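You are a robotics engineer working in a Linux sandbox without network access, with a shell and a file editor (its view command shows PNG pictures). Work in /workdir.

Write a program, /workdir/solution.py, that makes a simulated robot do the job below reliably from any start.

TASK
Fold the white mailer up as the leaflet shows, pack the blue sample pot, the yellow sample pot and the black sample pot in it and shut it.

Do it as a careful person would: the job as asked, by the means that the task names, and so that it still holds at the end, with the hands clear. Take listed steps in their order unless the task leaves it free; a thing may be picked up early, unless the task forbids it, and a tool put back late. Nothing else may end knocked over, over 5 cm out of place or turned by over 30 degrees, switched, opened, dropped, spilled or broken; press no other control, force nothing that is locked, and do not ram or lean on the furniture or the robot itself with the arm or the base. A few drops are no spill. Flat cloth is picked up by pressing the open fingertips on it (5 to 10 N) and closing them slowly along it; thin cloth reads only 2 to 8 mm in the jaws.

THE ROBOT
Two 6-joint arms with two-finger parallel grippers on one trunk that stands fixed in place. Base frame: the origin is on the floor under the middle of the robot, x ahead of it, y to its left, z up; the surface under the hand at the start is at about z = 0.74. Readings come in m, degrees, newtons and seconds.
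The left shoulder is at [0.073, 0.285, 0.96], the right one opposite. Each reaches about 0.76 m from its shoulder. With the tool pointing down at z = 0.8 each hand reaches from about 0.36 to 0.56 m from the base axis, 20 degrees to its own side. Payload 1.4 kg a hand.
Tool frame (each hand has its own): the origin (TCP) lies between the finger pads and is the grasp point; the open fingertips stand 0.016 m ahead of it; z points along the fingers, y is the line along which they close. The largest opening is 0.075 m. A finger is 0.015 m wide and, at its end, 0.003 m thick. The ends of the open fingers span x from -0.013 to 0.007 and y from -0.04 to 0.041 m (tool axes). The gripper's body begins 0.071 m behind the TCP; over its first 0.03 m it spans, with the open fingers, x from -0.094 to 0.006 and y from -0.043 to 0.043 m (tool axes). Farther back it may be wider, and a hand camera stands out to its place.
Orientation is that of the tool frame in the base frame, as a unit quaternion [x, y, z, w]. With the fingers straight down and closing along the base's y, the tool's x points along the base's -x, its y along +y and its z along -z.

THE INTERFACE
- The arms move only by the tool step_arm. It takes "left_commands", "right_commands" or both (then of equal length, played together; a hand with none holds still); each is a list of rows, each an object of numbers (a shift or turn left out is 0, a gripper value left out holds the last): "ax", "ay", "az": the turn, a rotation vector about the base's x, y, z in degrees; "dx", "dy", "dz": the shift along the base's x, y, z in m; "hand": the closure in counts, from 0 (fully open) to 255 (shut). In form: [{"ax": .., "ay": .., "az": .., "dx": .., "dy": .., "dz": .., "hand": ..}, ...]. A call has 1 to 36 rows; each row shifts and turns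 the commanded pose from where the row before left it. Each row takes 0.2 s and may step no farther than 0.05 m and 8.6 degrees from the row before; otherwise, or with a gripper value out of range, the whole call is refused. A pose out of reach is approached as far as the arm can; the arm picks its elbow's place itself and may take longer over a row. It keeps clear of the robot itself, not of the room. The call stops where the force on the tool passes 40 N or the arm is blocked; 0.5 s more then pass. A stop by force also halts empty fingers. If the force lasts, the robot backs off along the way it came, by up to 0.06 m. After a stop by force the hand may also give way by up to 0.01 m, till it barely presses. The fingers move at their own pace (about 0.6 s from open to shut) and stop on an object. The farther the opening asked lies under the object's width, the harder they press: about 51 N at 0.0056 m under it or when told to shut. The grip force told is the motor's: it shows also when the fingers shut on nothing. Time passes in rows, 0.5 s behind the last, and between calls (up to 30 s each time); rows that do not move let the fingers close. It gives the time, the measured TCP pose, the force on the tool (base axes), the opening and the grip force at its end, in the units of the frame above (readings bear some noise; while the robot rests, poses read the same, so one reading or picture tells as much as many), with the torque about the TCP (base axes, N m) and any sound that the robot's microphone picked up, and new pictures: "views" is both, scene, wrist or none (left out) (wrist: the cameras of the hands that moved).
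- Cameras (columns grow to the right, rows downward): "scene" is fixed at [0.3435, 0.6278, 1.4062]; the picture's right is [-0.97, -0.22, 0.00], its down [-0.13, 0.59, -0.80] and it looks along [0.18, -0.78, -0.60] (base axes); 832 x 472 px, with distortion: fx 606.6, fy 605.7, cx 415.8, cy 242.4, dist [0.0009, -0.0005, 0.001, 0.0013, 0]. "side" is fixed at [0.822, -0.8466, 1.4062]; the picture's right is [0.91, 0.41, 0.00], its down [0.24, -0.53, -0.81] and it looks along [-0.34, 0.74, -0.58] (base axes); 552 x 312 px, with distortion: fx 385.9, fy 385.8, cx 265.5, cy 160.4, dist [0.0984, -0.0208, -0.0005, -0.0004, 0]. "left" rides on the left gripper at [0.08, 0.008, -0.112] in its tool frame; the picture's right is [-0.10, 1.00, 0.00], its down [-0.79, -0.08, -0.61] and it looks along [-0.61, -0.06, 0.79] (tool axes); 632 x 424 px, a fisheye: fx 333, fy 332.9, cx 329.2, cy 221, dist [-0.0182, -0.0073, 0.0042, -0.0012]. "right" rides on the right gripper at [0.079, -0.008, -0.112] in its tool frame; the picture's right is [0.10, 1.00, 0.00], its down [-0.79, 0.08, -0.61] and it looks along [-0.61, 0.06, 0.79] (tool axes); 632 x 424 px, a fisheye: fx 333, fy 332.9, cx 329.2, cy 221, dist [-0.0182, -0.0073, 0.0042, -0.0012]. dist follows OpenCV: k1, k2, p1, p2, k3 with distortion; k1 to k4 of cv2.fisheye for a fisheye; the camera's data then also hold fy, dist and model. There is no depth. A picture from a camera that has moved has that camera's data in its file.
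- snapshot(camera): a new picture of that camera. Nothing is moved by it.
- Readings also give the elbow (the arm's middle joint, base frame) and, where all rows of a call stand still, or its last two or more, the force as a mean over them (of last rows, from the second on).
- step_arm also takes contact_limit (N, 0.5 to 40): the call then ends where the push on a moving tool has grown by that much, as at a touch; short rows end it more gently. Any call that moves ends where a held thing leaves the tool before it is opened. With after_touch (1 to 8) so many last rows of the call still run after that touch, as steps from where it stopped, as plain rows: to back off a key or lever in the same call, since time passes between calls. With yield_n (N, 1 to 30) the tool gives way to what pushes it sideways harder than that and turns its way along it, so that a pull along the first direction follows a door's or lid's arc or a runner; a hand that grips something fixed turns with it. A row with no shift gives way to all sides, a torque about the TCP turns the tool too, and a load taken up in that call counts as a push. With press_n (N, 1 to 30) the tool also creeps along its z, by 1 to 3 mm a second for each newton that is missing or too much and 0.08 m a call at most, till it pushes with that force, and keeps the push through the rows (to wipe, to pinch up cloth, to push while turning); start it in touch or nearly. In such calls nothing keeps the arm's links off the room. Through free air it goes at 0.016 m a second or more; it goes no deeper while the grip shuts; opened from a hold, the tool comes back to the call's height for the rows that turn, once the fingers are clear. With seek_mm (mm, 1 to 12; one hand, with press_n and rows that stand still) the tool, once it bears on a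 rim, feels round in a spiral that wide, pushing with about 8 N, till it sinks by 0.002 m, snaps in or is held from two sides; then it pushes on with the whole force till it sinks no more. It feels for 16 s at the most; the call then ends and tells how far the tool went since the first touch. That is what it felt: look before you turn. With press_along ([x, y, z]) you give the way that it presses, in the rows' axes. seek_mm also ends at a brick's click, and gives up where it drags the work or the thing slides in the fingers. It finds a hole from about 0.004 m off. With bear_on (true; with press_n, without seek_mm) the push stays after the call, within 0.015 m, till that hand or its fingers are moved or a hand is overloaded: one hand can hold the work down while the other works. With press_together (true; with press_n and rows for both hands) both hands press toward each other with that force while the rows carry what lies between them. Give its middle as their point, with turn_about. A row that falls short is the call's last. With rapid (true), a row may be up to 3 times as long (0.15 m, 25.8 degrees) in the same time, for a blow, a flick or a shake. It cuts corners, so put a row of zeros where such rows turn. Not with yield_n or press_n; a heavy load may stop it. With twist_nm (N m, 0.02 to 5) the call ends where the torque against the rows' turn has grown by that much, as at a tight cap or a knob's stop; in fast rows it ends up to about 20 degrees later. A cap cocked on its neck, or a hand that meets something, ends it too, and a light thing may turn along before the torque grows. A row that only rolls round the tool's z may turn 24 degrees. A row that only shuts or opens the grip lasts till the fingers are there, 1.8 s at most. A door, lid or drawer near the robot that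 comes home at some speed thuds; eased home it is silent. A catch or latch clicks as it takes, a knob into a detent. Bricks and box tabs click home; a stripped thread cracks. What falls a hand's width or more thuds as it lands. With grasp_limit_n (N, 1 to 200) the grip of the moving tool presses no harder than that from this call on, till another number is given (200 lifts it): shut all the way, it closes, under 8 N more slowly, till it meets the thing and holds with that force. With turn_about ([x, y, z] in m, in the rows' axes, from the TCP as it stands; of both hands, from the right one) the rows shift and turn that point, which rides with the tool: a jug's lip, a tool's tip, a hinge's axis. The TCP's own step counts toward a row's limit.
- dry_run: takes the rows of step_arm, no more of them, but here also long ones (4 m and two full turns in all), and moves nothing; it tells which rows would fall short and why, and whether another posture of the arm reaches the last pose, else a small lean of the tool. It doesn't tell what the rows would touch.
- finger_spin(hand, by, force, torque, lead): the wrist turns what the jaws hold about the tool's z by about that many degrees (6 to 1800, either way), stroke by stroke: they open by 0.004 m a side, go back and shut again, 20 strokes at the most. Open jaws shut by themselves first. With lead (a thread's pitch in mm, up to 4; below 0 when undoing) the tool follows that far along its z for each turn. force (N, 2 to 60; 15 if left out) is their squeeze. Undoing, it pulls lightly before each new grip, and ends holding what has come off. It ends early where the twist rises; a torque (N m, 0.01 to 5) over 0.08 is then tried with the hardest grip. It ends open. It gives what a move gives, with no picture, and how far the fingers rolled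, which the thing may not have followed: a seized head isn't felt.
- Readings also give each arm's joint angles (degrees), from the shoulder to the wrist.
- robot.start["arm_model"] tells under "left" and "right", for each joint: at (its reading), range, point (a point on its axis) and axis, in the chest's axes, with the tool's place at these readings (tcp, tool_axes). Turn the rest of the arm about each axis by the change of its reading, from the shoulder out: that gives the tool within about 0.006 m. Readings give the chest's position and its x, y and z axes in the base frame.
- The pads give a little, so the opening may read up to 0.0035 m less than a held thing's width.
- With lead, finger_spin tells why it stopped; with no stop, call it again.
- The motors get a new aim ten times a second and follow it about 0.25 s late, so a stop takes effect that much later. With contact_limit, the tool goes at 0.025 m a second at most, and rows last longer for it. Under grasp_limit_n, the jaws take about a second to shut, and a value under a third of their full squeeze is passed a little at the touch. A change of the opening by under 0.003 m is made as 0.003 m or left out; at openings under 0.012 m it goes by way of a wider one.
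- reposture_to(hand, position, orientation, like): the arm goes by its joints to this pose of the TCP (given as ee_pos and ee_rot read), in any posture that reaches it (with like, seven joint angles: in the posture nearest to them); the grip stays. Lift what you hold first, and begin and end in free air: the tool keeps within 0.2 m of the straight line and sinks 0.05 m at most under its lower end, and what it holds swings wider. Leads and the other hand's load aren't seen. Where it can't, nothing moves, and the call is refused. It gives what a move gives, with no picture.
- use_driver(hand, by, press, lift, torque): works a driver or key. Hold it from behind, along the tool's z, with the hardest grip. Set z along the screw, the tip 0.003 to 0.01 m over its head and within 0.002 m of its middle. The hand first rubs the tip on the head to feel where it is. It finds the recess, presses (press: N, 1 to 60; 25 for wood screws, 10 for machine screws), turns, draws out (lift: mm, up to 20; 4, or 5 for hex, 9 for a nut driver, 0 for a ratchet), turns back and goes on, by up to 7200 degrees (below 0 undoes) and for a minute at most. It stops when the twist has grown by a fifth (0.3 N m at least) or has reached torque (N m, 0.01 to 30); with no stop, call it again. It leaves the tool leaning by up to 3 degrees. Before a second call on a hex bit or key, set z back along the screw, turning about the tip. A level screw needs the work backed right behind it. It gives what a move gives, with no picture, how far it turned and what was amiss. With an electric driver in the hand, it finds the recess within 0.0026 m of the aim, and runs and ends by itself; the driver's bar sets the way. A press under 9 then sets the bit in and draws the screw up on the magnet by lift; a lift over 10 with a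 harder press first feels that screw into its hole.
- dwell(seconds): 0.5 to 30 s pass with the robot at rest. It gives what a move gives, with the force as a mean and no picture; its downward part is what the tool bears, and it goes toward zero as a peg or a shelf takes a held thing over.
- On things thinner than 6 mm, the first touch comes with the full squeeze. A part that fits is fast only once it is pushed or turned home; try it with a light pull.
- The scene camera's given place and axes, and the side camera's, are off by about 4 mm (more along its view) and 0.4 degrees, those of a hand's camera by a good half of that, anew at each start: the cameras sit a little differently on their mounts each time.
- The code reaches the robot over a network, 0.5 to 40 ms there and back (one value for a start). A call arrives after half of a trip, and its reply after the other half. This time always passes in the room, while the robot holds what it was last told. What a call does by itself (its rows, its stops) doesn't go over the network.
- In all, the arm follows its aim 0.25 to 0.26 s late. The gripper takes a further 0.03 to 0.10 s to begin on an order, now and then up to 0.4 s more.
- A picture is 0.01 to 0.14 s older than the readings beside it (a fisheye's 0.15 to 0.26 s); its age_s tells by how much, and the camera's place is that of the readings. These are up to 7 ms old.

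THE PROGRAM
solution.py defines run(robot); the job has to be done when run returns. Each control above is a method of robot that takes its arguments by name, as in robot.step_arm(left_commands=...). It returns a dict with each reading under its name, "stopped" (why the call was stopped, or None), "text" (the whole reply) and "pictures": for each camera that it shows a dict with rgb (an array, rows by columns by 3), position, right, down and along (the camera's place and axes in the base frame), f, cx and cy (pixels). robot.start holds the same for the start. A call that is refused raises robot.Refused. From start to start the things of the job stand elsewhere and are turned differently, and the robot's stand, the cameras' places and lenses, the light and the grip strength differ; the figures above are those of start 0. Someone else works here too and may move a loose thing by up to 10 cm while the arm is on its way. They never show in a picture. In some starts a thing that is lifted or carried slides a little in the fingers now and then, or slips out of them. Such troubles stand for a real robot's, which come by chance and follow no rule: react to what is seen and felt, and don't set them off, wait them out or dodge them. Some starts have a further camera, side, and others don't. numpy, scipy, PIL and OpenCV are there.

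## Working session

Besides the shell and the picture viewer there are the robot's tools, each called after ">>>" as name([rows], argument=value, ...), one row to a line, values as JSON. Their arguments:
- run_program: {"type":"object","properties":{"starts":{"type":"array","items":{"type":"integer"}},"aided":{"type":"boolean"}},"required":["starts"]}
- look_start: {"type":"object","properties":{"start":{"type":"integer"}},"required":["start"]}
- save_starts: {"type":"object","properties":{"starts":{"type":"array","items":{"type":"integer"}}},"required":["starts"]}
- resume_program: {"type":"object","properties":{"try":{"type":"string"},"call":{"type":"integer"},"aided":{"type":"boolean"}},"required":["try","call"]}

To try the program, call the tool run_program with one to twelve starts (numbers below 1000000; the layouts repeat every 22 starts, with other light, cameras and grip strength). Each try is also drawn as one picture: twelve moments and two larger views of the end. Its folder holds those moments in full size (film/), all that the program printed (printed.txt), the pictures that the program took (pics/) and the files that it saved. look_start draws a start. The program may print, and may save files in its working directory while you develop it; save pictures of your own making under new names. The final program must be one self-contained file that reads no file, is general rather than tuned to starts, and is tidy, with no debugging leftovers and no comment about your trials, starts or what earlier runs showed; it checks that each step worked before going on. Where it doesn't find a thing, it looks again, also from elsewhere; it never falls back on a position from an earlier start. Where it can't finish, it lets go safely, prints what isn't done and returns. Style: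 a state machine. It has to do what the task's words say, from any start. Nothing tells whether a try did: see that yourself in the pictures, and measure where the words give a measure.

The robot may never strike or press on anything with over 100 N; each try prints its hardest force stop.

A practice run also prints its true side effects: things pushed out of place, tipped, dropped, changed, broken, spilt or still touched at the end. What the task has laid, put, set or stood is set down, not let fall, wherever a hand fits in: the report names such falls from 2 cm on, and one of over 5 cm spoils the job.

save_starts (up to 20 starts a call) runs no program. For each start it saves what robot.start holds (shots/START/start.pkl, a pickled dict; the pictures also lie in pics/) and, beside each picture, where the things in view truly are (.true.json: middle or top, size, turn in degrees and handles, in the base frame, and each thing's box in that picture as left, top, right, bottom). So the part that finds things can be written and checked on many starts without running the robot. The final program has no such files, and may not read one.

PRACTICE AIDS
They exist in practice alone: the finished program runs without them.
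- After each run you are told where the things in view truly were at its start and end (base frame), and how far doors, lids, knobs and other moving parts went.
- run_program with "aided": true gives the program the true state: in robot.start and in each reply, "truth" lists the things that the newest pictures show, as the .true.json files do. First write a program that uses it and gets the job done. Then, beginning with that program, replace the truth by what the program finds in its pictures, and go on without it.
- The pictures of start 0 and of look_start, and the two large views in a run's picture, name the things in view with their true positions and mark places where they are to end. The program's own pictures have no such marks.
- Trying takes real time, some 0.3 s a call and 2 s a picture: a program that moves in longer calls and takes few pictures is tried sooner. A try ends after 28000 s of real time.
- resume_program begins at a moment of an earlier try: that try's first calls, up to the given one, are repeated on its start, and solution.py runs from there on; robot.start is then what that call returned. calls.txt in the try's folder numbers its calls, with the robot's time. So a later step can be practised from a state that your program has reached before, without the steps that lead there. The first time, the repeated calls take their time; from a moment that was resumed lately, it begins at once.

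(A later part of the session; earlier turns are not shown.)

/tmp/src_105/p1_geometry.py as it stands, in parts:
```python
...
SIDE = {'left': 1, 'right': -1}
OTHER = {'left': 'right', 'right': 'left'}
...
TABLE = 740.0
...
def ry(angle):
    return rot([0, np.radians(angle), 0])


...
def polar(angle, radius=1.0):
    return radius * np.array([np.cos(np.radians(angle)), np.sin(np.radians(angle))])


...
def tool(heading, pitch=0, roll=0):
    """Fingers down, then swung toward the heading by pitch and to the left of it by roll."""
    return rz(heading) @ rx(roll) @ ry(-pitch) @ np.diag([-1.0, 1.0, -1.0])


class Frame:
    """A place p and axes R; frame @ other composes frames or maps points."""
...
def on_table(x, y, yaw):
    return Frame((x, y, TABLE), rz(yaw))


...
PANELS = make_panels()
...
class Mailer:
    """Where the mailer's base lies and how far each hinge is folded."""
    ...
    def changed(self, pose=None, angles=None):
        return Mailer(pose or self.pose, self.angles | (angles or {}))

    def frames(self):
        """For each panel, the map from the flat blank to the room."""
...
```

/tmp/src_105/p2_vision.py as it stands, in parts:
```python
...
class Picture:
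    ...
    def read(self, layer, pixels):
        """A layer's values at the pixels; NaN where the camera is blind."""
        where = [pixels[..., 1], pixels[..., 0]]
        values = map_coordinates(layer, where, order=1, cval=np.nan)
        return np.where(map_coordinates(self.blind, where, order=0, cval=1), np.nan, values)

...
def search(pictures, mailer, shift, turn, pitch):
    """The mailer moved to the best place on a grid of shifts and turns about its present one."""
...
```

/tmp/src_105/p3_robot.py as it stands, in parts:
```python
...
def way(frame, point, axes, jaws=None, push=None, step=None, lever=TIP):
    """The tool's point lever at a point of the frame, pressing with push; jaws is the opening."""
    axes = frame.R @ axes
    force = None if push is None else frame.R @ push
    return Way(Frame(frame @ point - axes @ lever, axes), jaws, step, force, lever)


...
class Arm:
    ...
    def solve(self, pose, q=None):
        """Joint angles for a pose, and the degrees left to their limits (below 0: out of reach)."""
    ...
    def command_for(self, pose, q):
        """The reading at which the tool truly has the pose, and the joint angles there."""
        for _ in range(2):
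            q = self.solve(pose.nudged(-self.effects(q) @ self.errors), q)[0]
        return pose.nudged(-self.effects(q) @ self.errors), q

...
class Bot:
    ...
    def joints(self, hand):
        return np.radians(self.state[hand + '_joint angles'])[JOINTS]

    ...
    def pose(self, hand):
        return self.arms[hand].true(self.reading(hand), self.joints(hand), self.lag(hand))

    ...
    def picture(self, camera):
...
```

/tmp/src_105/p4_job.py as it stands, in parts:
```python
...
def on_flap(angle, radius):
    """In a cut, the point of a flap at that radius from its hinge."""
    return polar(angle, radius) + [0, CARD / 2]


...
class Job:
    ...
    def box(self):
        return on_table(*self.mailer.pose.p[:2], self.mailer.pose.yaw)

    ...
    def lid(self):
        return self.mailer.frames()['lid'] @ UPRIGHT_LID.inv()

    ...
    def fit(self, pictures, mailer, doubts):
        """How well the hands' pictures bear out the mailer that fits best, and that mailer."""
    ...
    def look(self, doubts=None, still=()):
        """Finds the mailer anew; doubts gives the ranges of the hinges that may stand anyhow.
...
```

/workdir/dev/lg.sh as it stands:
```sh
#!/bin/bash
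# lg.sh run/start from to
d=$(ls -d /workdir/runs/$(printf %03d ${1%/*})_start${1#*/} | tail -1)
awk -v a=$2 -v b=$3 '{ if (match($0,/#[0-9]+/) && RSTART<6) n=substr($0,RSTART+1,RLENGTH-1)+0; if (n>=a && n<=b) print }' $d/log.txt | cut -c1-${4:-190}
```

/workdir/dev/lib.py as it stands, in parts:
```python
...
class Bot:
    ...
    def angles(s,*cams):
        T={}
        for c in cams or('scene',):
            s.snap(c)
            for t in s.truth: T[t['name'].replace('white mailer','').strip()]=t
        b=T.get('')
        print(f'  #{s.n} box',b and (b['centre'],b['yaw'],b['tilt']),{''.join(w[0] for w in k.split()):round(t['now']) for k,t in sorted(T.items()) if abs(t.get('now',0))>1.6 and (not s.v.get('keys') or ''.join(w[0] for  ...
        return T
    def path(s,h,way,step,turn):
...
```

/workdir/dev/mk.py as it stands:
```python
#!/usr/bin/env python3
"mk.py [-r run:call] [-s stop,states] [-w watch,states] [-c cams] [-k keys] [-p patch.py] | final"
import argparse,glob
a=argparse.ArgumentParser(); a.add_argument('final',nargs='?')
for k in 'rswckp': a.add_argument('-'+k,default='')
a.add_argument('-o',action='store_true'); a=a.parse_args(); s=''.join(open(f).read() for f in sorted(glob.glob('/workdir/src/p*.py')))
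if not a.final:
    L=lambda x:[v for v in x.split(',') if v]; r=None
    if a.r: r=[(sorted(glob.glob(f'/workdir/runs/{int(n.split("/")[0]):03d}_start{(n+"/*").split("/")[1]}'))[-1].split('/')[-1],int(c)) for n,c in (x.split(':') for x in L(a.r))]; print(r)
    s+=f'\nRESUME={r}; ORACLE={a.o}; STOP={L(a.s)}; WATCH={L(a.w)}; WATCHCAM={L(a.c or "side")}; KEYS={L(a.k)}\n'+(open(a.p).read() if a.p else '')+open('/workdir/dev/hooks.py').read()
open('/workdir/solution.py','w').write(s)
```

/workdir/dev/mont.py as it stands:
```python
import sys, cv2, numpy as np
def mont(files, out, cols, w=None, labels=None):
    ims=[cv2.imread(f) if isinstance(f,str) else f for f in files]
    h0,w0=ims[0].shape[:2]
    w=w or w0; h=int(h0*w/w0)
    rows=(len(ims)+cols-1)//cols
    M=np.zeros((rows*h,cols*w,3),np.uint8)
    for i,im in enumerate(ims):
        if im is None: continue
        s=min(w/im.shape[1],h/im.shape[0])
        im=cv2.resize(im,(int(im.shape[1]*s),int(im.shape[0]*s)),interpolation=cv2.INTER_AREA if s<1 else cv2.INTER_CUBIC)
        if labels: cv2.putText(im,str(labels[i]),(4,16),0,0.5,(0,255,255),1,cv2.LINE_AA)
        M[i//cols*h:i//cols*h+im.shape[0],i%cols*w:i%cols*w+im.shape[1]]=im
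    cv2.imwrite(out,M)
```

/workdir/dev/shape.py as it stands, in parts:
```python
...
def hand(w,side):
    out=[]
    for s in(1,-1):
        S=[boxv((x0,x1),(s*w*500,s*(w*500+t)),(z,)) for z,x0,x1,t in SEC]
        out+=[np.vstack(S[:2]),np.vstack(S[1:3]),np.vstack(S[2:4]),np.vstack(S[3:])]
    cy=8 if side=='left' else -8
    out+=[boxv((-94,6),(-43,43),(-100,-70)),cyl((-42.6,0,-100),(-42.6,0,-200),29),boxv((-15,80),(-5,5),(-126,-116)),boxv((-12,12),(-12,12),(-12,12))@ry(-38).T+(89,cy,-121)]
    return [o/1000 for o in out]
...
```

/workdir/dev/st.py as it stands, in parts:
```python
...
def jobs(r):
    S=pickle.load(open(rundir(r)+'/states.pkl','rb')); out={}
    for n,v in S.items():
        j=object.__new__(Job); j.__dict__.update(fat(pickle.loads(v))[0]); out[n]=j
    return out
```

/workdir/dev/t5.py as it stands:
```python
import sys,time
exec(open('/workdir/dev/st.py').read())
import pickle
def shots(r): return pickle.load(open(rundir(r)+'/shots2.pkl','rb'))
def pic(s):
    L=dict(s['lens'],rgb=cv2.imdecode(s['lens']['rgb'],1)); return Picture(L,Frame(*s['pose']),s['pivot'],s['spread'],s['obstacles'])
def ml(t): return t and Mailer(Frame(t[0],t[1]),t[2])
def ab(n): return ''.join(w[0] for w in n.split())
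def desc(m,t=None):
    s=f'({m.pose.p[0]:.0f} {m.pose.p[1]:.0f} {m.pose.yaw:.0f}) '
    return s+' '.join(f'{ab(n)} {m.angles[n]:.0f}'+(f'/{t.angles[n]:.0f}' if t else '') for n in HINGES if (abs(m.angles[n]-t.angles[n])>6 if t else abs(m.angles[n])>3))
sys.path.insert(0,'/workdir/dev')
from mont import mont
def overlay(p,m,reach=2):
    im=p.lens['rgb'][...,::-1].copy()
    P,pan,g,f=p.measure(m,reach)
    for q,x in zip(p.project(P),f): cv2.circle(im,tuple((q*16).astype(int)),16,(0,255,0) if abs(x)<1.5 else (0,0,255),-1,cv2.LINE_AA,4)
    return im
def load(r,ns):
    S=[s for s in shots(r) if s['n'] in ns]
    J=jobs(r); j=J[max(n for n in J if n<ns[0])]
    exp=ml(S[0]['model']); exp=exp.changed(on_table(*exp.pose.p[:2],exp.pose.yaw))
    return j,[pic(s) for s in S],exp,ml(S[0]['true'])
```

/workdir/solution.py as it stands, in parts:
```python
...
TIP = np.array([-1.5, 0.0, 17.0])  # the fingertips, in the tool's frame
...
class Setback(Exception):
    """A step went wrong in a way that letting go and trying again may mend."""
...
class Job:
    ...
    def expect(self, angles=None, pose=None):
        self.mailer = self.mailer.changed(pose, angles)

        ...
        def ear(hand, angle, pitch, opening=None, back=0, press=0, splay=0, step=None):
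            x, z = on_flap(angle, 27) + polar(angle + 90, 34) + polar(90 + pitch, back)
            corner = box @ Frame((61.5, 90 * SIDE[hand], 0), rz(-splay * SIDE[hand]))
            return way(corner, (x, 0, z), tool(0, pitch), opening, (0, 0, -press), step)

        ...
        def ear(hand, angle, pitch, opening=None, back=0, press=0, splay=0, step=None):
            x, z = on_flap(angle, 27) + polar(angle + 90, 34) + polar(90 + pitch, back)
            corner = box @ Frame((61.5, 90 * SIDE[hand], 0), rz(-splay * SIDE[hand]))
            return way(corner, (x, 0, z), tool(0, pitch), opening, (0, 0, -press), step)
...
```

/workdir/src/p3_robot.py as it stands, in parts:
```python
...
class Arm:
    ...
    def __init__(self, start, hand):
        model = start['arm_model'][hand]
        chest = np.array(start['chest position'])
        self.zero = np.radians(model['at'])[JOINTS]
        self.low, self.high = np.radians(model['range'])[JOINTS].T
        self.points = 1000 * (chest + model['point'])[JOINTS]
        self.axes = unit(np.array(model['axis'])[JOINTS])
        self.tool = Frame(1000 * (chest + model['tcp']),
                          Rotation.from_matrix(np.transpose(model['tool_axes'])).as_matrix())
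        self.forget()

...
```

```bash
cd /workdir; dev/lg.sh 102/75 292 304 140; python3 - <<'EOF'
import re,glob,numpy as np
A=[];B=[]
for d in sorted(glob.glob('/workdir/runs/10[0235]_start*')):
    L=open(d+'/log.txt').read().split('\n')
    for i,l in enumerate(L):
        if '== raise_back_wall' in l:
            blk=[]
            for x in L[i+1:]:
                if '== ' in x: break
                blk.append(x)
            rows=[re.match(r'\s+#(\d+) ([lr])\(([^)]*)\) o\(([^)]*)\) e\(([^)]*)\) F\(([^)]*)\) w([\d.]+)',x) for x in blk]
            rows=[(int(m[1]),np.array(m[3].split(),float),np.array(m[4].split(),float),float(m[7]),np.array(m[6].split(),float)) for m in rows if m]
            a=[r for r in rows if r[3]<8 and 35<r[2][1]<60]
            if len(a)>=2: A.append((d[-11:],a[0][1],a[0][2][1])); B.append((d[-11:],a[-1][1][2],a[-1][3],a[-1][4][2]))
A.sort(key=lambda a:-a[1][2]); print([(a[0],a[1][0],a[1][2],a[2]) for a in A[:6]+A[-3:]])
B.sort(key=lambda a:-a[1]); print(B[:4],B[-4:])
EOF
python3 - <<'EOF'
exec(open('/workdir/src/p1_geometry.py').read())
def com(m):
    F=m.frames(); M=0;c=0
    for n,p in PANELS.items():
        mo=cv2.moments(np.float32(p.outline)); a=abs(mo['m00']); c=c+a*(F[n]@np.array([mo['m10']/mo['m00'],mo['m01']/mo['m00'],1.5])); M+=a
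    return c/M
ang={'front wall':86}
for s in SIDE: ang|={s+' front ear':86,s+' back ear':88,s+' outer wall':45,s+' wall top':17}
for th in range(0,91,10):
    m=Mailer(Frame(),ang|{'back wall':th}); c=com(m)
    t=ry(th)@(c-[61.5,0,0])
    print(th,'flat com x-61.5',round(c[0]-61.5,1),'z',round(c[2],1),'tipped com',round(t[0],1))
EOF
```

```text
  #292 look (377 -10 1) moved(7 5 1) sup 0.89 err[-1.6  0.7  0. ] bw -0/-0
   #293 l(-41 368 158) o(-2 15 -0.2) e(-2 -2 -2) F(-4 -0 -2) w75.0
   #294 r(92 -91 37) o(0 1 -0.5) e(3 -0 1) F(-2 -1 2) w34.8
   #295 r(96 -89 42) o(0 1 0.2) e(7 2 5) F(4 2 4) w2.1
   #296 r(65 -86 58) o(0 46 1.4) e(17 9 20) F(-6 -3 10) w2.1
   #297 l(57 89 46) o(0 -2 -0.1) e(-1 -1 1) F(-0 0 0) w35.1
   #298 l(57 89 45) o(-0 -3 0.2) e(-0 -1 1) F(-2 2 1) w2.1
   #299 r(19 -94 96) o(-0 35 -0.5) e(2 -3 -6) F(1 -1 -2) w30.0
   #300 r(-51 -349 156) o(-1 15 -0.4) e(2 -0 -4) F(-2 -0 -1) w74.7
   #301 l(42 97 25) o(-12 41 -1.4) e(41 -32 41) F(1 -0 18) w2.1
#301 t=529 real=919 == roll_side right
   #302 r(-84 -153 185) o(60 28 0.1) e(0 -4 -5) F(-3 -2 -3) w74.7
  #304 look (391 -7 -1) moved(-1 -7 -1) sup 0.81 err[-1.5 -0.9  0. ] row 44/44
[('105_start97', np.float64(99.0), np.float64(96.0), np.float64(55.0)), ('102_start75', np.float64(65.0), np.float64(58.0), np.float64(46.0)), ('105_start96', np.float64(59.0), np.float64(51.0), np.float64(43.0)), ('103_start83', np.float64(59.0), np.float64(49.0), np.float64(44.0)), ('103_start86', np.float64(59.0), np.float64(49.0), np.float64(44.0)), ('105_start89', np.float64(57.0), np.float64(49.0), np.float64(44.0)), ('105_start96', np.float64(30.0), np.float64(34.0), np.float64(39.0)), ('102_start67', np.float64(31.0), np.float64(32.0), np.float64(39.0)), ('105_start91', np.float64(29.0), np.float64(32.0), np.float64(39.0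))]
[('105_start97', np.float64(36.0), 2.2, np.float64(19.0)), ('100_start57', np.float64(32.0), 2.1, np.float64(14.0)), ('100_start59', np.float64(32.0), 2.0, np.float64(15.0)), ('102_start66', np.float64(32.0), 2.1, np.float64(19.0))] [('105_start96', np.float64(26.0), 2.2, np.float64(16.0)), ('102_start75', np.float64(25.0), 2.1, np.float64(18.0)), ('100_start54', np.float64(20.0), 1.9, np.float64(16.0)), ('102_start69', np.float64(13.0), 5.6, np.float64(3.0))]
0 flat com x-61.5 3.8 z 19.0 tipped com 3.8
10 flat com x-61.5 2.9 z 27.0 tipped com 7.5
20 flat com x-61.5 0.6 z 34.8 tipped com 12.4
30 flat com x-61.5 -3.0 z 42.0 tipped com 18.3
40 flat com x-61.5 -7.9 z 48.4 tipped com 25.1
50 flat com x-61.5 -13.7 z 54.0 tipped com 32.5
60 flat com x-61.5 -20.4 z 58.4 tipped com 40.4
70 flat com x-61.5 -27.9 z 61.7 tipped com 48.4
80 flat com x-61.5 -35.7 z 63.5 tipped com 56.4
90 flat com x-61.5 -43.8 z 64.0 tipped com 64.0
```

```bash
cd /workdir; python3 - <<'EOF'
import sys; sys.path.insert(0,'dev'); from ed import Ed
with Ed('p4_job') as e:
    e.r('''def astride_lid(''','''def tipped(mailer, angle):
    """The mailer tipped back by the angle, so that it lies on its back wall and lid."""
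    hinge, turn = PANELS['back wall'].pivot, ry(angle)
    return mailer.changed(mailer.pose @ Frame(hinge - turn @ hinge, turn), {'back wall': angle})


def astride_lid(''')
    e.r('''        if self.holding:
            loose[2:5] = 2, 0.03, 0.03
''','''        if self.holding:
            loose[2:5] = 2, 0.03, 0.03
        elif mailer.pose.p[2] > TABLE + 5:
            loose[2:5] = 5, 0.003, 0.09
''')
    e.r('''    def look(self, doubts=None, still=()):
        """Finds the mailer anew; doubts gives the ranges of the hinges that may stand anyhow.

        Hands that hold the mailer or are named in still take their pictures where they are.
''','''    def look(self, doubts=None, still=(), tilts=()):
        """Finds the mailer anew; doubts gives the ranges of the hinges that may stand anyhow.

        Hands that hold the mailer or are named in still take their pictures where they are.
        The mailer may also have tipped back by one of the tilts.
''')
    e.r('''            share, mailer = self.fit(pictures, expected, doubts)
            if share < 0.63:
                more = pictures + [self.bot.picture('scene')]
                moved = search(more, expected, 120 + 2 * higher, 30 + 2 * higher, 10)
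                share, mailer = max((share, mailer), self.fit(more, moved, doubts),
                                    key=lambda fit: fit[0])
''','''            fits = [self.fit(pictures, expected, doubts)]
            fits += [self.fit(pictures, tipped(expected, tilt), {}) for tilt in tilts]
            if max(share for share, _ in fits) < 0.63:
                more = pictures + [self.bot.picture('scene')]
                moved = search(more, expected, 120 + 2 * higher, 30 + 2 * higher, 10)
                fits.append(self.fit(more, moved, doubts))
            share, mailer = max(fits, key=lambda fit: fit[0])
''')
EOF
cat dev/st.py; python3 - <<'EOF'
exec(open('/workdir/dev/t5.py').read())
for ns in ([318,319],[322,323],[338,339],[295,296]):
    j,P,exp,T=load('105/97',ns)
    j.holding=set()
    print(ns,desc(exp))
    t=time.time(); sh,m=j.fit(P,exp,{'back wall':(0,90)}); print('  flat',round(sh,2),desc(m)[:60],round(time.time()-t,1))
    for tilt in (8,16,24,32,40,48):
        sh,m=j.fit(P,tipped(exp,tilt),{}); B=m.frames()['back wall']; print('  ',tilt,round(sh,2),'tilt',round(np.degrees(np.arcsin(-m.pose.R[2,0])),1),'bw',round(m.angles['back wall'],1),B.p.round(1),round(B.yaw,1))
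EOF
```

```text
import sys,pickle,glob,numpy as np
exec(''.join(open(f).read() for f in sorted(glob.glob('/workdir/src/p*.py'))))
np.set_printoptions(precision=1,suppress=True,linewidth=200)
def fat(o):
    if type(o) is dict and '__c' in o: x=object.__new__(globals()[o['__c']]); x.__dict__.update(fat(o['d'])); return x
    if type(o) is dict: return {k:fat(v) for k,v in o.items()}
    if type(o) in(list,tuple): return type(o)(map(fat,o))
    return o
def rundir(r):
    n,_,s=r.partition('/'); return sorted(glob.glob(f'/workdir/runs/{int(n):03d}_start{s or "*"}'))[-1]
def jobs(r):
    S=pickle.load(open(rundir(r)+'/states.pkl','rb')); out={}
    for n,v in S.items():
        j=object.__new__(Job); j.__dict__.update(fat(pickle.loads(v))[0]); out[n]=j
    return out
[318, 319] (388 -9 -2) fw 86 bw 64 lfe 88 lbe 93 low 45 lwt 21 rfe 84 rbe 90 row 42 rwt 17
  flat 0.26 (399 -20 4) fw 82 bw 91 lfe 87 lbe 91 low 43 lwt 22 rfe 84 r 0.4
   8 0.93 tilt 23.5 bw 24.6 [376.4  -4.3 738.3] 1.7
   16 0.85 tilt 23.6 bw 25.1 [376.4  -4.  737.9] 1.7
   24 0.85 tilt 23.6 bw 25.2 [376.4  -4.  737.8] 1.7
   32 0.59 tilt 27.4 bw 27.6 [373.9  -4.1 741.9] 1.8
   40 0.37 tilt 47.2 bw 48.2 [381.6  -5.5 735. ] 1.1
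   48 0.4 tilt 48.7 bw 48.9 [372.8  -3.8 743. ] 1.8
[322, 323] (388 -9 -2) fw 86 bw 64 lfe 88 lbe 93 low 45 lwt 21 rfe 84 rbe 90 row 42 rwt 17
  flat 0.3 (394 -17 2) fw 80 lfe 90 lbe 95 low 46 lwt 17 rfe 79 rbe 95  0.4
   8 0.93 tilt 23.4 bw 24.6 [376.8  -3.8 737.7] 1.7
   16 0.85 tilt 23.5 bw 24.8 [376.7  -3.8 737.7] 1.7
   24 0.85 tilt 23.5 bw 25.0 [376.7  -3.7 737.6] 1.7
   32 0.84 tilt 23.5 bw 24.8 [376.7  -4.  738.1] 1.7
   40 0.46 tilt 48.8 bw 50.0 [376.   -7.  737.5] 2.6
   48 0.45 tilt 46.9 bw 46.2 [378.5  -2.  744.2] 1.5
[338, 339] (388 -9 -2) fw 86 bw 64 lfe 88 lbe 93 low 45 lwt 21 rfe 84 rbe 90 row 42 rwt 17
  flat 0.32 (405 -15 2) fw 73 bw 61 lfe 87 lbe 91 low 42 lwt 19 rfe 82 r 0.4
   8 0.93 tilt 23.6 bw 25.0 [375.9  -3.9 737.8] 1.7
   16 0.85 tilt 23.7 bw 25.4 [375.8  -3.6 737.5] 1.7
   24 0.85 tilt 23.6 bw 25.3 [375.9  -3.6 737.5] 1.7
   32 0.83 tilt 24.4 bw 25.5 [374.4  -3.9 739.3] 1.7
   40 0.36 tilt 47.9 bw 48.6 [380.6  -5.4 735.8] 1.2
   48 0.4 tilt 49.3 bw 50.3 [373.6  -3.  739.7] 1.9
[295, 296] (370 -15 -0) fw 92 lfe 89 lbe 91 low 48 lwt 18 rfe 90 rbe 86 row 41 rwt 20
  flat 0.9 (377 -7 1) fw 86 lfe 89 lbe 90 low 46 lwt 17 rfe 84 rbe 88 r 0.4
   8 0.9 tilt -0.3 bw 0.1 [377.6  -7.4 739.1] 0.5
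   16 0.56 tilt 20.8 bw 20.4 [375.5  -6.6 741.5] 0.4
   24 0.56 tilt 20.8 bw 20.5 [375.5  -6.6 741.6] 0.4
   32 0.52 tilt 20.7 bw 20.6 [375.5  -6.2 741.3] 0.3
   40 0.37 tilt 36.4 bw 36.9 [374.4  -3.6 740.1] -0.2
   48 0.28 tilt 42.8 bw 44.0 [375.6  -7.1 737.9] 0.6
```

```bash
cd /workdir; python3 - <<'EOF'
import sys; sys.path.insert(0,'dev'); from ed import Ed
with Ed('p4_job') as e:
    e.r('''        self.look({'back wall': (0, 90)})
        box, start''','''        self.look({'back wall': (0, 90)}, tilts=(8, 20, 32, 44))
        if self.mailer.pose.p[2] > TABLE + 5:
            # It lies on its lid, so the ears stand as on the flat blank.
            self.expect({'back wall': 0}, self.mailer.frames()['back wall'])
        box, start''')
    e.r('''            start = 44
''','''            start = 44
            if np.linalg.norm(self.bot.pose(first) @ TIP - ear(first, 44, 44).pose @ TIP) > 22:
                raise Setback('the ear has slid in the jaws')
''')
EOF
python3 dev/mk.py -r 105/97:293,105/97:316 -s pack_pots -w raise_back_wall -c scene -k bw,rbe,lbe,l; sed -i 's/^RESUME=\(.*\)WATCH=\[[^]]*\]/RESUME=\1WATCH=[]/' solution.py; grep -n '^RESUME' solution.py
```

```text
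[('105_start97', 293), ('105_start97', 316)]
1887:RESUME=[('105_start97', 293), ('105_start97', 316)]; ORACLE=False; STOP=['pack_pots']; WATCH=[]; WATCHCAM=['scene']; KEYS=['bw', 'rbe', 'lbe', 'l']
```

>>> resume_program(try="105_start97", call=293, aided=true)

```text
start 97: the program ran to its end; ended at 866 s after 227 calls; force stops 0; side effects: none; picture: runs/109_start97/film.png
truly, at the start (base frame, m): white mailer middle [0.367, -0.077, 0.741], turned -57.0 degrees; blue sample pot middle [0.37, 0.309, 0.752], turned -81.0 degrees; white mailer inside top [0.37, -0.074, 0.743], turned -57.0 degrees; yellow sample pot middle [0.583, -0.261, 0.752], turned -25.0 degrees; black sample pot middle [0.548, -0.378, 0.752], turned 2.0 degrees; white mailer left outer wall middle [0.298, 0.028, 0.741], turned to 0.0 degrees (shut 90.0, open 0.0); white mailer left wall top middle [0.279, 0.057, 0.741], turned to 0.0 degrees (shut 90.0, open 0.0); white mailer left inner wall middle [0.26, 0.086, 0.741], turned to 0.0 degrees (shut 90.0, open 0.0); white mailer left front ear middle [0.226, -0.029, 0.741], turned to -0.0 degrees (shut 90.0, open 0.0); white mailer left back ear middle [0.379, 0.072, 0.741], turned to 0.0 degrees (shut 90.0, open 0.0); white mailer front wall middle [0.29, -0.128, 0.741], turned to 0.0 degrees (shut 90.0, open 0.0); white mailer back wall middle [0.445, -0.025, 0.741], turned to -0.0 degrees (shut 90.0, open 0.0); white mailer left lid wing middle [0.464, 0.113, 0.741], turned to 0.0 degrees (shut 90.0, open 0.0); white mailer lid middle [0.521, 0.025, 0.741], turned to -0.0 degrees (shut 90.0, open 0.0); white mailer right front ear middle [0.355, -0.225, 0.741], turned to -0.0 degrees (shut 90.0, open 0.0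); white mailer right outer wall middle [0.436, -0.181, 0.741], turned to 0.0 degrees (shut 90.0, open 0.0)
truly, at the end (base frame, m): white mailer middle [0.298, -0.188, 0.757], turned -111.0 degrees; blue sample pot middle [0.587, 0.382, 0.752], turned -77.0 degrees; white mailer inside top [0.302, -0.19, 0.757], turned -111.0 degrees; yellow sample pot middle [0.578, -0.452, 0.752], turned -45.0 degrees; black sample pot middle [0.548, -0.382, 0.752], turned 3.0 degrees; white mailer right inner wall middle [0.253, -0.35, 0.823], turned to -1.3 degrees (shut 90.0, open 0.0); white mailer right wall top middle [0.255, -0.327, 0.798], turned to 12.8 degrees (shut 90.0, open 0.0); white mailer right back ear middle [0.348, -0.305, 0.769], turned to 89.8 degrees (shut 90.0, open 0.0); white mailer right outer wall middle [0.259, -0.3, 0.776], turned to 38.6 degrees (shut 90.0, open 0.0); white mailer right front ear middle [0.238, -0.264, 0.798], turned to 84.3 degrees (shut 90.0, open 0.0); white mailer right lid wing middle [0.43, -0.353, 0.742], turned to 0.7 degrees (shut 90.0, open 0.0); white mailer back wall middle [0.383, -0.221, 0.742], turned to 14.6 degrees (shut 90.0, open 0.0); white mailer front wall middle [0.247, -0.168, 0.803], turned to 85.0 degrees (shut 90.0, open 0.0); white mailer lid middle [0.468, -0.255, 0.742], turned to -0.1 degrees (shut 90.0, open 0.0); white mailer left back ear middle [0.414, -0.137, 0.769], turned to 89.4 degrees (shut 90.0, open 0.0); white mailer tuck flap middle [0.549, -0.287, 0.742], turned to -0.0 degrees (shut 90.0, open 0.0)
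truly, parts that move: white mailer left outer wall turns from 90 (shut) to 0 (open) degrees: 0 at the start, 0 to 46.1 on the way, 41.7 at the end; white mailer left wall top turns from 90 (shut) to 0 (open) degrees: 0 at the start, 0 to 17 on the way, 16.4 at the end; white mailer left inner wall turns from 90 (shut) to 0 (open) degrees: 0 at the start, 0 to 1.3 on the way, 0.9 at the end; white mailer left front ear turns from 90 (shut) to 0 (open) degrees: -0 at the start, -0 to 88.6 on the way, 88 at the end; white mailer left back ear turns from 90 (shut) to 0 (open) degrees: 0 at the start, 0 to 90 on the way, 89.4 at the end; white mailer front wall turns from 90 (shut) to 0 (open) degrees: 0 at the start, 0 to 85.9 on the way, 85 at the end; white mailer back wall turns from 90 (shut) to 0 (open) degrees: -0 at the start, -0.1 to 35 on the way, 14.6 at the end; white mailer left lid wing turns from 90 (shut) to 0 (open) degrees: 0 at the start, 0 to 0 on the way, 0 at the end
  #520 anchor right  #520 t=866 real=433 end
```

>>> resume_program(try="105_start97", call=316, aided=true)

```text
start 97: the program ran to its end; ended at 1081 s after 185 calls; force stops 0; side effects: none; picture: runs/110_start97/film.png
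truly, at the start (base frame, m): white mailer middle [0.367, -0.077, 0.741], turned -57.0 degrees; blue sample pot middle [0.37, 0.309, 0.752], turned -81.0 degrees; white mailer inside top [0.37, -0.074, 0.743], turned -57.0 degrees; yellow sample pot middle [0.583, -0.261, 0.752], turned -25.0 degrees; black sample pot middle [0.548, -0.378, 0.752], turned 2.0 degrees; white mailer left outer wall middle [0.298, 0.028, 0.741], turned to 0.0 degrees (shut 90.0, open 0.0); white mailer left wall top middle [0.279, 0.057, 0.741], turned to 0.0 degrees (shut 90.0, open 0.0); white mailer left inner wall middle [0.26, 0.086, 0.741], turned to 0.0 degrees (shut 90.0, open 0.0); white mailer left front ear middle [0.226, -0.029, 0.741], turned to -0.0 degrees (shut 90.0, open 0.0); white mailer left back ear middle [0.379, 0.072, 0.741], turned to 0.0 degrees (shut 90.0, open 0.0); white mailer front wall middle [0.29, -0.128, 0.741], turned to 0.0 degrees (shut 90.0, open 0.0); white mailer back wall middle [0.445, -0.025, 0.741], turned to -0.0 degrees (shut 90.0, open 0.0); white mailer left lid wing middle [0.464, 0.113, 0.741], turned to 0.0 degrees (shut 90.0, open 0.0); white mailer lid middle [0.521, 0.025, 0.741], turned to -0.0 degrees (shut 90.0, open 0.0); white mailer right front ear middle [0.355, -0.225, 0.741], turned to -0.0 degrees (shut 90.0, open 0.0); white mailer right outer wall middle [0.436, -0.181, 0.741], turned to 0.0 degrees (shut 90.0, open 0.0)
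truly, at the end (base frame, m): white mailer middle [0.265, -0.236, 0.767], turned -99.0 degrees; blue sample pot middle [0.587, 0.382, 0.752], turned -77.0 degrees; white mailer inside top [0.269, -0.237, 0.767], turned -99.0 degrees; yellow sample pot middle [0.578, -0.452, 0.752], turned -45.0 degrees; black sample pot middle [0.548, -0.378, 0.752], turned 2.0 degrees; white mailer right inner wall middle [0.267, -0.405, 0.829], turned to 0.9 degrees (shut 90.0, open 0.0); white mailer right wall top middle [0.259, -0.383, 0.804], turned to 16.7 degrees (shut 90.0, open 0.0); white mailer right back ear middle [0.335, -0.346, 0.768], turned to 73.2 degrees (shut 90.0, open 0.0); white mailer right front ear middle [0.231, -0.325, 0.812], turned to 84.4 degrees (shut 90.0, open 0.0); white mailer right outer wall middle [0.255, -0.355, 0.784], turned to 36.5 degrees (shut 90.0, open 0.0); white mailer right lid wing middle [0.427, -0.368, 0.742], turned to 1.2 degrees (shut 90.0, open 0.0); white mailer front wall middle [0.219, -0.229, 0.822], turned to 84.1 degrees (shut 90.0, open 0.0); white mailer back wall middle [0.352, -0.25, 0.742], turned to 25.2 degrees (shut 90.0, open 0.0); white mailer lid middle [0.442, -0.264, 0.742], turned to -1.1 degrees (shut 90.0, open 0.0); white mailer left front ear middle [0.259, -0.143, 0.812], turned to 88.2 degrees (shut 90.0, open 0.0); white mailer left back ear middle [0.364, -0.158, 0.769], turned to 85.1 degrees (shut 90.0, open 0.0)
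truly, parts that move: white mailer left outer wall turns from 90 (shut) to 0 (open) degrees: 0 at the start, 0 to 46.1 on the way, 38 at the end; white mailer left wall top turns from 90 (shut) to 0 (open) degrees: 0 at the start, 0 to 17 on the way, 16.3 at the end; white mailer left inner wall turns from 90 (shut) to 0 (open) degrees: 0 at the start, 0 to 1.3 on the way, 0.7 at the end; white mailer left front ear turns from 90 (shut) to 0 (open) degrees: -0 at the start, -0 to 88.6 on the way, 88.2 at the end; white mailer left back ear turns from 90 (shut) to 0 (open) degrees: 0 at the start, 0 to 90 on the way, 85.1 at the end; white mailer front wall turns from 90 (shut) to 0 (open) degrees: 0 at the start, 0 to 85.9 on the way, 84.1 at the end; white mailer back wall turns from 90 (shut) to 0 (open) degrees: -0 at the start, -0.1 to 63.5 on the way, 25.2 at the end; white mailer left lid wing turns from 90 (shut) to 0 (open) degrees: 0 at the start, 0 to 1.2 on the way, 1.1 at the end
  #501 anchor right  #501 t=1081 real=791 end
```

```bash
cd /workdir; for r in 109 110; do echo "=== $r"; head -42 runs/${r}_start97/log.txt | cut -c1-130; grep -v '^   #' runs/${r}_start97/log.txt | tail -8 | cut -c1-130; done
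```

```text
=== 109
resume ('105_start97', 293) 0.0
#293 t=0 real=0 == raise_back_wall right
   #294 l(-86 152 190) o(-59 28 -0.5) e(-2 4 0) F(-1 1 -1) w75.0 r(-86 -144 185) o(61 28 -0.3) e(-1 2 -5) F(-0 0 -1) w75.0
  #296 look (377 -7 1) moved(7 8 1) sup 0.90 err[-0.8  1.   0.6] bw -0/0
   #297 l(-44 369 161) o(-1 15 -0.1) e(0 1 1) F(-2 -1 1) w75.0
   #298 r(84 -92 31) o(0 -1 -1.1) e(-4 -2 -4) F(3 2 -0) w35.0
   #299 r(101 -85 45) o(0 3 0.7) e(12 5 8) F(12 5 3) w0.0
raise_back_wall: the ear is not in the jaws
   #300 l(-59 370 218) o(-1 15 -0.0) e(-0 1 -1) F(-1 -0 -1) w75.0
   #301 l(-60 371 219) o(-0 15 0.1) e(-0 1 1) F(4 -0 1) w75.0
   #302 l(-45 371 163) o(-1 15 -0.1) e(-1 2 3) F(0 0 2) w75.0
  #303 anchor left 
   #304 r(102 -88 83) o(0 3 0.8) e(-7 -6 -32) F(6 3 -0) w26.0 ! right hand SHORT: row 5 (row 5: joint 4 at its end (1 is at the sh
  #305 anchor right 
   #306 r(97 -86 80) o(1 3 0.3) e(-4 1 -43) F(-6 -3 -0) w26.0 ! right hand SHORT: row 1 (row 1: joint 4 at its end (1 is at the sh
  #307 anchor right 
   #308 r(-47 -352 160) o(-1 18 -0.9) e(2 -0 -2) F(-5 2 -1) w74.8 ! stopped in row 8 (right hand): the arm was blocked; the comman
letting go: stopped in row 8 (right hand): the arm was blocked; the commanded pose is now the measured one
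   #309 r(-70 -349 202) o(-1 15 -0.5) e(-4 1 -14) F(-1 0 -2) w74.8 ! stopped in row 4 (right hand): the arm was blocked; the comma
letting go: stopped in row 4 (right hand): the arm was blocked; the commanded pose is now the measured one
#309 t=547 real=20 == raise_back_wall right
   #310 l(-85 150 190) o(-60 28 -0.3) e(-1 2 -0) F(0 1 -0) w75.0 r(-84 -154 194) o(59 29 0.3) e(2 -6 4) F(-3 -1 -3) w74.8
   #314 l(-103 184 227) o(-60 28 0.1) e(-0 1 -3) F(-1 -0 -2) w75.0 r(-96 -186 237) o(59 29 -0.7) e(10 -3 6) F(1 0 0) w74.8
  #317 look (294 -160 -24) moved(-85 -152 -24) sup 0.81 err[-0.7 -2.1  0.5] bw 1/-0 lwt 22/17
   #318 l(-180 488 160) o(24 15 -0.0) e(-1 -2 -0) F(-3 -2 0) w75.0
   #319 r(94 -89 47) o(0 2 -0.8) e(5 1 11) F(-3 -1 2) w34.8
   #320 r(94 -89 47) o(0 2 -0.9) e(6 1 10) F(0 -0 2) w2.0
   #321 r(72 -90 58) o(-0 41 -0.3) e(21 7 19) F(1 -0 6) w2.0 ! right hand SHORT: row 12 (row 12: the arm would meet the robot's bo
   #322 l(33 118 126) o(2 6 0.6) e(-28 29 80) F(2 -1 1) w35.0 ! left hand SHORT: row 16 (row 16: joint 4 at its end (1 is at the s
  #323 anchor left 
   #324 l(33 119 118) o(2 6 0.8) e(-27 29 73) F(4 -1 -2) w35.0 ! left hand SHORT: row 1 (row 1: joint 4 at its end (1 is at the sh
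  #325 anchor left 
   #326 l(34 117 120) o(2 7 0.4) e(1 -0 2) F(-1 0 1) w0.0
raise_back_wall: the ear is not in the jaws
   #327 l(30 120 136) o(2 6 0.6) e(3 1 -43) F(-5 3 -0) w26.0 ! left hand SHORT: row 3 (row 3: joint 4 at its end (1 is at the shou
  #328 anchor left 
   #329 l(32 120 137) o(2 7 -0.0) e(1 1 2) F(6 -4 -0) w26.0
   #330 l(-180 492 157) o(24 15 0.4) e(-1 1 -3) F(1 -0 -1) w74.8
  #331 anchor left 
  #332 anchor right 
   #333 r(34 -91 101) o(-0 41 0.3) e(1 -0 -3) F(1 -3 -5) w27.9
   #334 r(34 -91 127) o(0 41 0.1) e(-0 -1 -1) F(3 4 0) w27.9
  #504 anchor left 
  #507 anchor left 
  #508 anchor right 
  #512 anchor right 
STUCK raise_back_wall it kept failing
  #516 anchor left 
  #520 anchor right 
#520 t=866 real=433 end
=== 110
resume ('105_start97', 316) 0.0
#316 t=0 real=0 == raise_back_wall right
   #317 l(-92 147 189) o(-58 27 -0.3) e(-2 2 -1) F(-1 1 -1) w74.8 r(-82 -153 187) o(61 27 0.1) e(-2 -2 -3) F(0 -1 1) w75.0
  #319 look (381 -4 2) moved(-7 5 3) sup 0.92 err[0.2 1.6 0.5] bw 25/0
   #320 l(-37 365 162) o(-2 15 -0.4) e(-2 -1 2) F(-3 -2 -1) w74.8
   #321 r(83 -91 32) o(0 -1 -0.9) e(-5 -1 -2) F(5 2 1) w35.0
   #322 r(82 -91 22) o(0 -2 -1.1) e(-6 -1 -12) F(12 4 -2) w0.0
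raise_back_wall: the ear is not in the jaws
   #323 l(-53 366 218) o(-2 15 -0.2) e(0 0 -2) F(2 1 -2) w74.8
   #324 l(-52 366 218) o(-2 15 -0.2) e(0 -0 -0) F(-1 -1 -1) w74.8
   #325 l(-34 367 162) o(-2 15 -0.3) e(1 2 2) F(-0 -0 2) w74.8
  #326 anchor left 
   #327 r(85 -91 69) o(-0 -0 -0.3) e(-3 -2 -23) F(9 4 -0) w26.0 ! right hand SHORT: row 4 (row 4: joint 4 at its end (1 is at the 
  #328 anchor right 
   #329 r(83 -88 68) o(0 -0 -0.5) e(-1 2 -54) F(9 3 -1) w26.0 ! right hand SHORT: row 1 (row 1: joint 4 at its end (1 is at the sh
  #330 anchor right 
   #331 r(-53 -352 162) o(-2 18 -1.2) e(3 1 1) F(-5 2 -2) w74.8 ! stopped in row 7 (right hand): the arm was blocked (hand on some
letting go: stopped in row 7 (right hand): the arm was blocked (hand on something outside); the commanded pose is now the measured
   #332 r(-81 -349 205) o(-2 14 -0.2) e(-9 3 -12) F(-4 1 -3) w74.8 ! stopped in row 4 (right hand): the arm was blocked; the comma
letting go: stopped in row 4 (right hand): the arm was blocked; the commanded pose is now the measured one
#332 t=584 real=21 == raise_back_wall right
   #333 l(-81 150 190) o(-61 28 -0.2) e(-1 0 1) F(-4 2 -3) w74.8 r(-82 -148 199) o(58 29 -0.3) e(7 -2 9) F(-1 -1 1) w74.8
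   #337 l(-100 185 229) o(-62 27 -0.1) e(-1 0 -1) F(0 -1 -1) w74.8 r(-101 -181 238) o(58 29 -0.7) e(9 -1 7) F(-1 0 -2) w74.8
   #341 l(-108 220 267) o(-61 27 -0.0) e(2 -0 -3) F(-1 -1 -1) w74.8 r(-115 -216 278) o(58 29 -0.6) e(7 -2 7) F(0 0 -1) w74.8
raise_back_wall: the mailer was not found
   #345 l(-122 244 319) o(-61 27 0.4) e(-0 -0 -2) F(-2 -1 -2) w74.8
   #346 l(-121 244 319) o(-61 27 0.4) e(1 -0 0) F(0 0 2) w74.8
   #347 l(-36 365 162) o(-2 15 -0.3) e(-1 -0 2) F(-2 -1 1) w74.8
  #348 anchor left 
   #349 r(-121 -242 348) o(53 35 -8.7) e(9 -2 11) F(2 1 4) w74.8
   #350 r(-114 -246 358) o(52 36 -9.7) e(7 -2 10) F(-0 1 -3) w74.8
   #351 r(-48 -355 171) o(-1 17 -0.4) e(8 -1 10) F(-4 1 -1) w74.8
  #352 anchor right 
  #353 anchor right 
#353 t=645 real=114 == raise_back_wall right
   #354 l(-82 153 190) o(-61 28 -0.1) e(-1 3 0) F(-1 0 -0) w74.8 r(-93 -145 189) o(58 28 0.3) e(-3 -0 -1) F(0 -1 -0) w74.8
   #358 l(-101 185 229) o(-61 28 0.2) e(-1 0 -1) F(-0 0 -1) w74.8 r(-111 -177 227) o(58 27 -0.1) e(-0 1 -2) F(0 0 -0) w74.8
   #362 l(-111 222 267) o(-61 28 0.3) e(-1 1 -3) F(-1 -1 -0) w74.8 r(-123 -212 266) o(58 27 -0.1) e(-1 1 -4) F(0 1 0) w74.8
raise_back_wall: the mailer was not found
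   #366 l(-125 247 321) o(-61 27 0.3) e(-1 1 0) F(-2 -3 -3) w74.8
   #367 l(-125 247 321) o(-61 27 0.5) e(-0 -0 0) F(-0 -0 -1) w74.8
   #368 l(-34 364 161) o(-2 15 0.0) e(1 -1 1) F(-1 -0 1) w74.8
#473 t=1013 real=684 == raise_back_wall right
raise_back_wall: the mailer was not found
  #489 anchor left 
  #493 anchor right 
STUCK raise_back_wall it kept failing
  #497 anchor left 
  #501 anchor right 
#501 t=1081 real=791 end
```

```bash
cd /workdir; cat > dev/elb.py <<'EOF'
exec(open('/workdir/dev/st.py').read())
import re
out=[]
for d in sorted(glob.glob('/workdir/runs/10[0235]_start*')):
    r=d.split('/')[-1].replace('_start','/')
    L=open(d+'/log.txt').read()
    m=re.search(r'#(\d+) t=\S+ real=\S+ == raise_back_wall (\w+)\n.*?look \(([^)]*)\)(.*?)==',L,re.S)
    if not m: continue
    j=jobs(r)[int(m[1])]; hand=m[2]; box=on_table(*map(float,m[3].split()))
    def el(hand,angle,pitch,box=box):
        x,z=on_flap(angle,27)+polar(angle+90,34); w=way(box@Frame((61.5,90*SIDE[hand],0)),(x,0,z),tool(0,pitch))
        a=j.bot.arms[hand]; c,q=a.command_for(w.pose,j.bot.joints(hand)); return np.degrees(a.solve(c,q)[0][2])
    ws=re.findall(r' w(\d\.\d)',m[4])
    out.append((round(el(hand,0,0)),r,hand[0],m[3],round(el(hand,0,6)),round(el(hand,0,0,on_table(355,10*SIDE[hand],0))),round(el(OTHER[hand],44,-3)),ws[:3],round(j.bot.state['chest position'][2],3),j.table.far))
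for o in sorted(out): print(*o)
EOF
python3 dev/elb.py
```

```text
14 100/53 r 380 7 0 47 50 60 ['0.0'] 0.96 690.0
34 105/97 r 377 -7 1 55 54 57 ['1.8', '1.8', '2.2'] 0.96 700.0
42 102/75 r 377 -10 1 59 58 64 ['2.1', '2.1', '2.1'] 0.96 700.0
45 103/80 l 377 8 -1 61 61 59 ['2.2', '2.2', '2.2'] 0.96 745.0
47 100/58 l 383 -8 -1 62 68 63 ['2.0', '1.9', '2.0'] 0.96 745.0
48 103/69 l 375 8 -1 63 61 67 ['2.2', '2.2', '2.2'] 0.96 720.0
49 100/59 r 386 10 0 63 70 64 ['2.0', '2.0', '2.0'] 0.96 755.0
50 102/69 l 372 10 -1 64 61 68 ['2.2', '2.2', '2.2'] 0.96 720.0
51 100/60 r 384 7 0 65 69 68 ['2.1', '2.1', '2.1'] 0.96 730.0
51 100/63 r 386 7 0 65 70 71 ['2.2', '2.2', '2.2'] 0.96 740.0
51 102/56 r 374 -8 0 65 62 66 ['2.1', '2.1', '2.1'] 0.96 825.0
52 100/64 r 384 6 0 66 70 50 ['2.0', '2.0', '2.0'] 0.96 740.0
52 102/73 l 377 9 -1 66 65 57 ['2.1', '2.1', '1.9'] 0.96 760.0
52 105/91 l 377 8 -1 65 65 73 ['2.1', '2.1', '2.1'] 0.96 735.0
53 100/54 l 388 -5 0 66 72 73 ['2.2', '1.9', '2.2'] 0.96 760.0
53 100/55 r 385 6 1 66 72 55 ['2.1', '2.1', '2.1'] 0.96 715.0
53 105/98 l 378 8 -1 66 66 73 ['2.2', '2.2', '2.2'] 0.96 750.0
55 103/78 r 374 -8 0 68 65 68 ['2.0', '2.0', '2.0'] 0.96 840.0
56 100/65 r 373 6 0 69 68 63 ['2.3', '2.1', '2.1'] 0.96 685.0
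56 103/81 r 376 -12 1 69 67 62 ['2.1', '2.1', '2.1'] 0.96 755.0
56 103/85 r 374 -9 0 68 65 71 ['2.3', '2.3', '2.3'] 0.96 730.0
56 103/86 r 376 -8 1 69 68 50 ['2.3', '2.3', '2.3'] 0.96 740.0
56 105/95 l 374 7 -1 69 67 56 ['2.2', '2.2', '2.0'] 0.96 770.0
57 102/70 l 372 7 -1 70 67 73 ['2.2', '2.2', '2.2'] 0.96 830.0
57 102/84 l 375 9 -1 69 68 68 ['2.2', '2.2', '2.2'] 0.96 765.0
57 103/87 r 347 -7 1 69 54 62 ['2.2', '2.2', '2.2'] 0.96 655.0
59 105/90 r 376 -7 1 71 71 61 ['2.2', '2.2', '1.9'] 0.96 700.0
60 102/67 r 376 -6 1 72 71 66 ['2.0', '2.0', '2.0'] 0.96 790.0
60 105/87 r 343 -9 0 72 54 63 ['2.2', '2.2', '2.2'] 0.96 655.0
60 105/89 r 374 -7 1 72 70 73 ['2.2', '2.2', '2.2'] 0.96 795.0
60 105/96 r 376 -11 -0 72 70 56 ['2.2', '2.2', '2.2'] 0.96 770.0
61 103/82 r 377 -7 -0 72 71 72 ['2.0', '2.0', '2.0'] 0.96 735.0
61 105/92 l 373 8 -1 73 71 74 ['2.1', '2.1', '2.1'] 0.96 830.0
62 102/74 r 377 -8 0 73 72 55 ['2.2', '2.2', '2.2'] 0.96 775.0
64 100/57 r 365 5 1 75 73 64 ['2.1', '2.1', '2.1'] 0.96 670.0
64 102/71 l 375 11 -1 75 74 73 ['2.2', '2.2', '2.0'] 0.96 745.0
64 103/77 r 376 -9 0 75 73 60 ['2.2', '2.2', '2.2'] 0.96 720.0
65 100/61 r 383 7 0 76 79 65 ['2.1', '2.1', '2.1'] 0.96 735.0
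65 103/79 r 367 -3 1 76 72 62 ['2.3', '2.3', '2.1'] 0.96 675.0
65 105/93 l 373 10 -0 76 72 70 ['2.0', '2.0', '2.0'] 0.96 740.0
66 102/68 r 374 -7 0 77 74 65 ['2.0', '2.0', '2.0'] 0.96 715.0
67 103/76 l 375 9 -1 78 76 77 ['2.2', '2.2', '2.2'] 0.96 765.0
68 103/83 r 376 -8 0 79 77 61 ['2.1', '2.1', '2.1'] 0.96 730.0
70 102/66 r 374 -9 0 80 78 75 ['2.2', '2.2', '2.1'] 0.96 765.0
70 105/88 r 377 -9 0 80 79 69 ['2.2', '2.2', '2.2'] 0.96 760.0
73 105/94 r 353 -9 -0 82 72 81 ['2.2', '2.2', '2.2'] 0.96 665.0
75 102/72 r 343 -10 0 85 71 83 ['2.2', '2.2', '2.2'] 0.96 655.0
```

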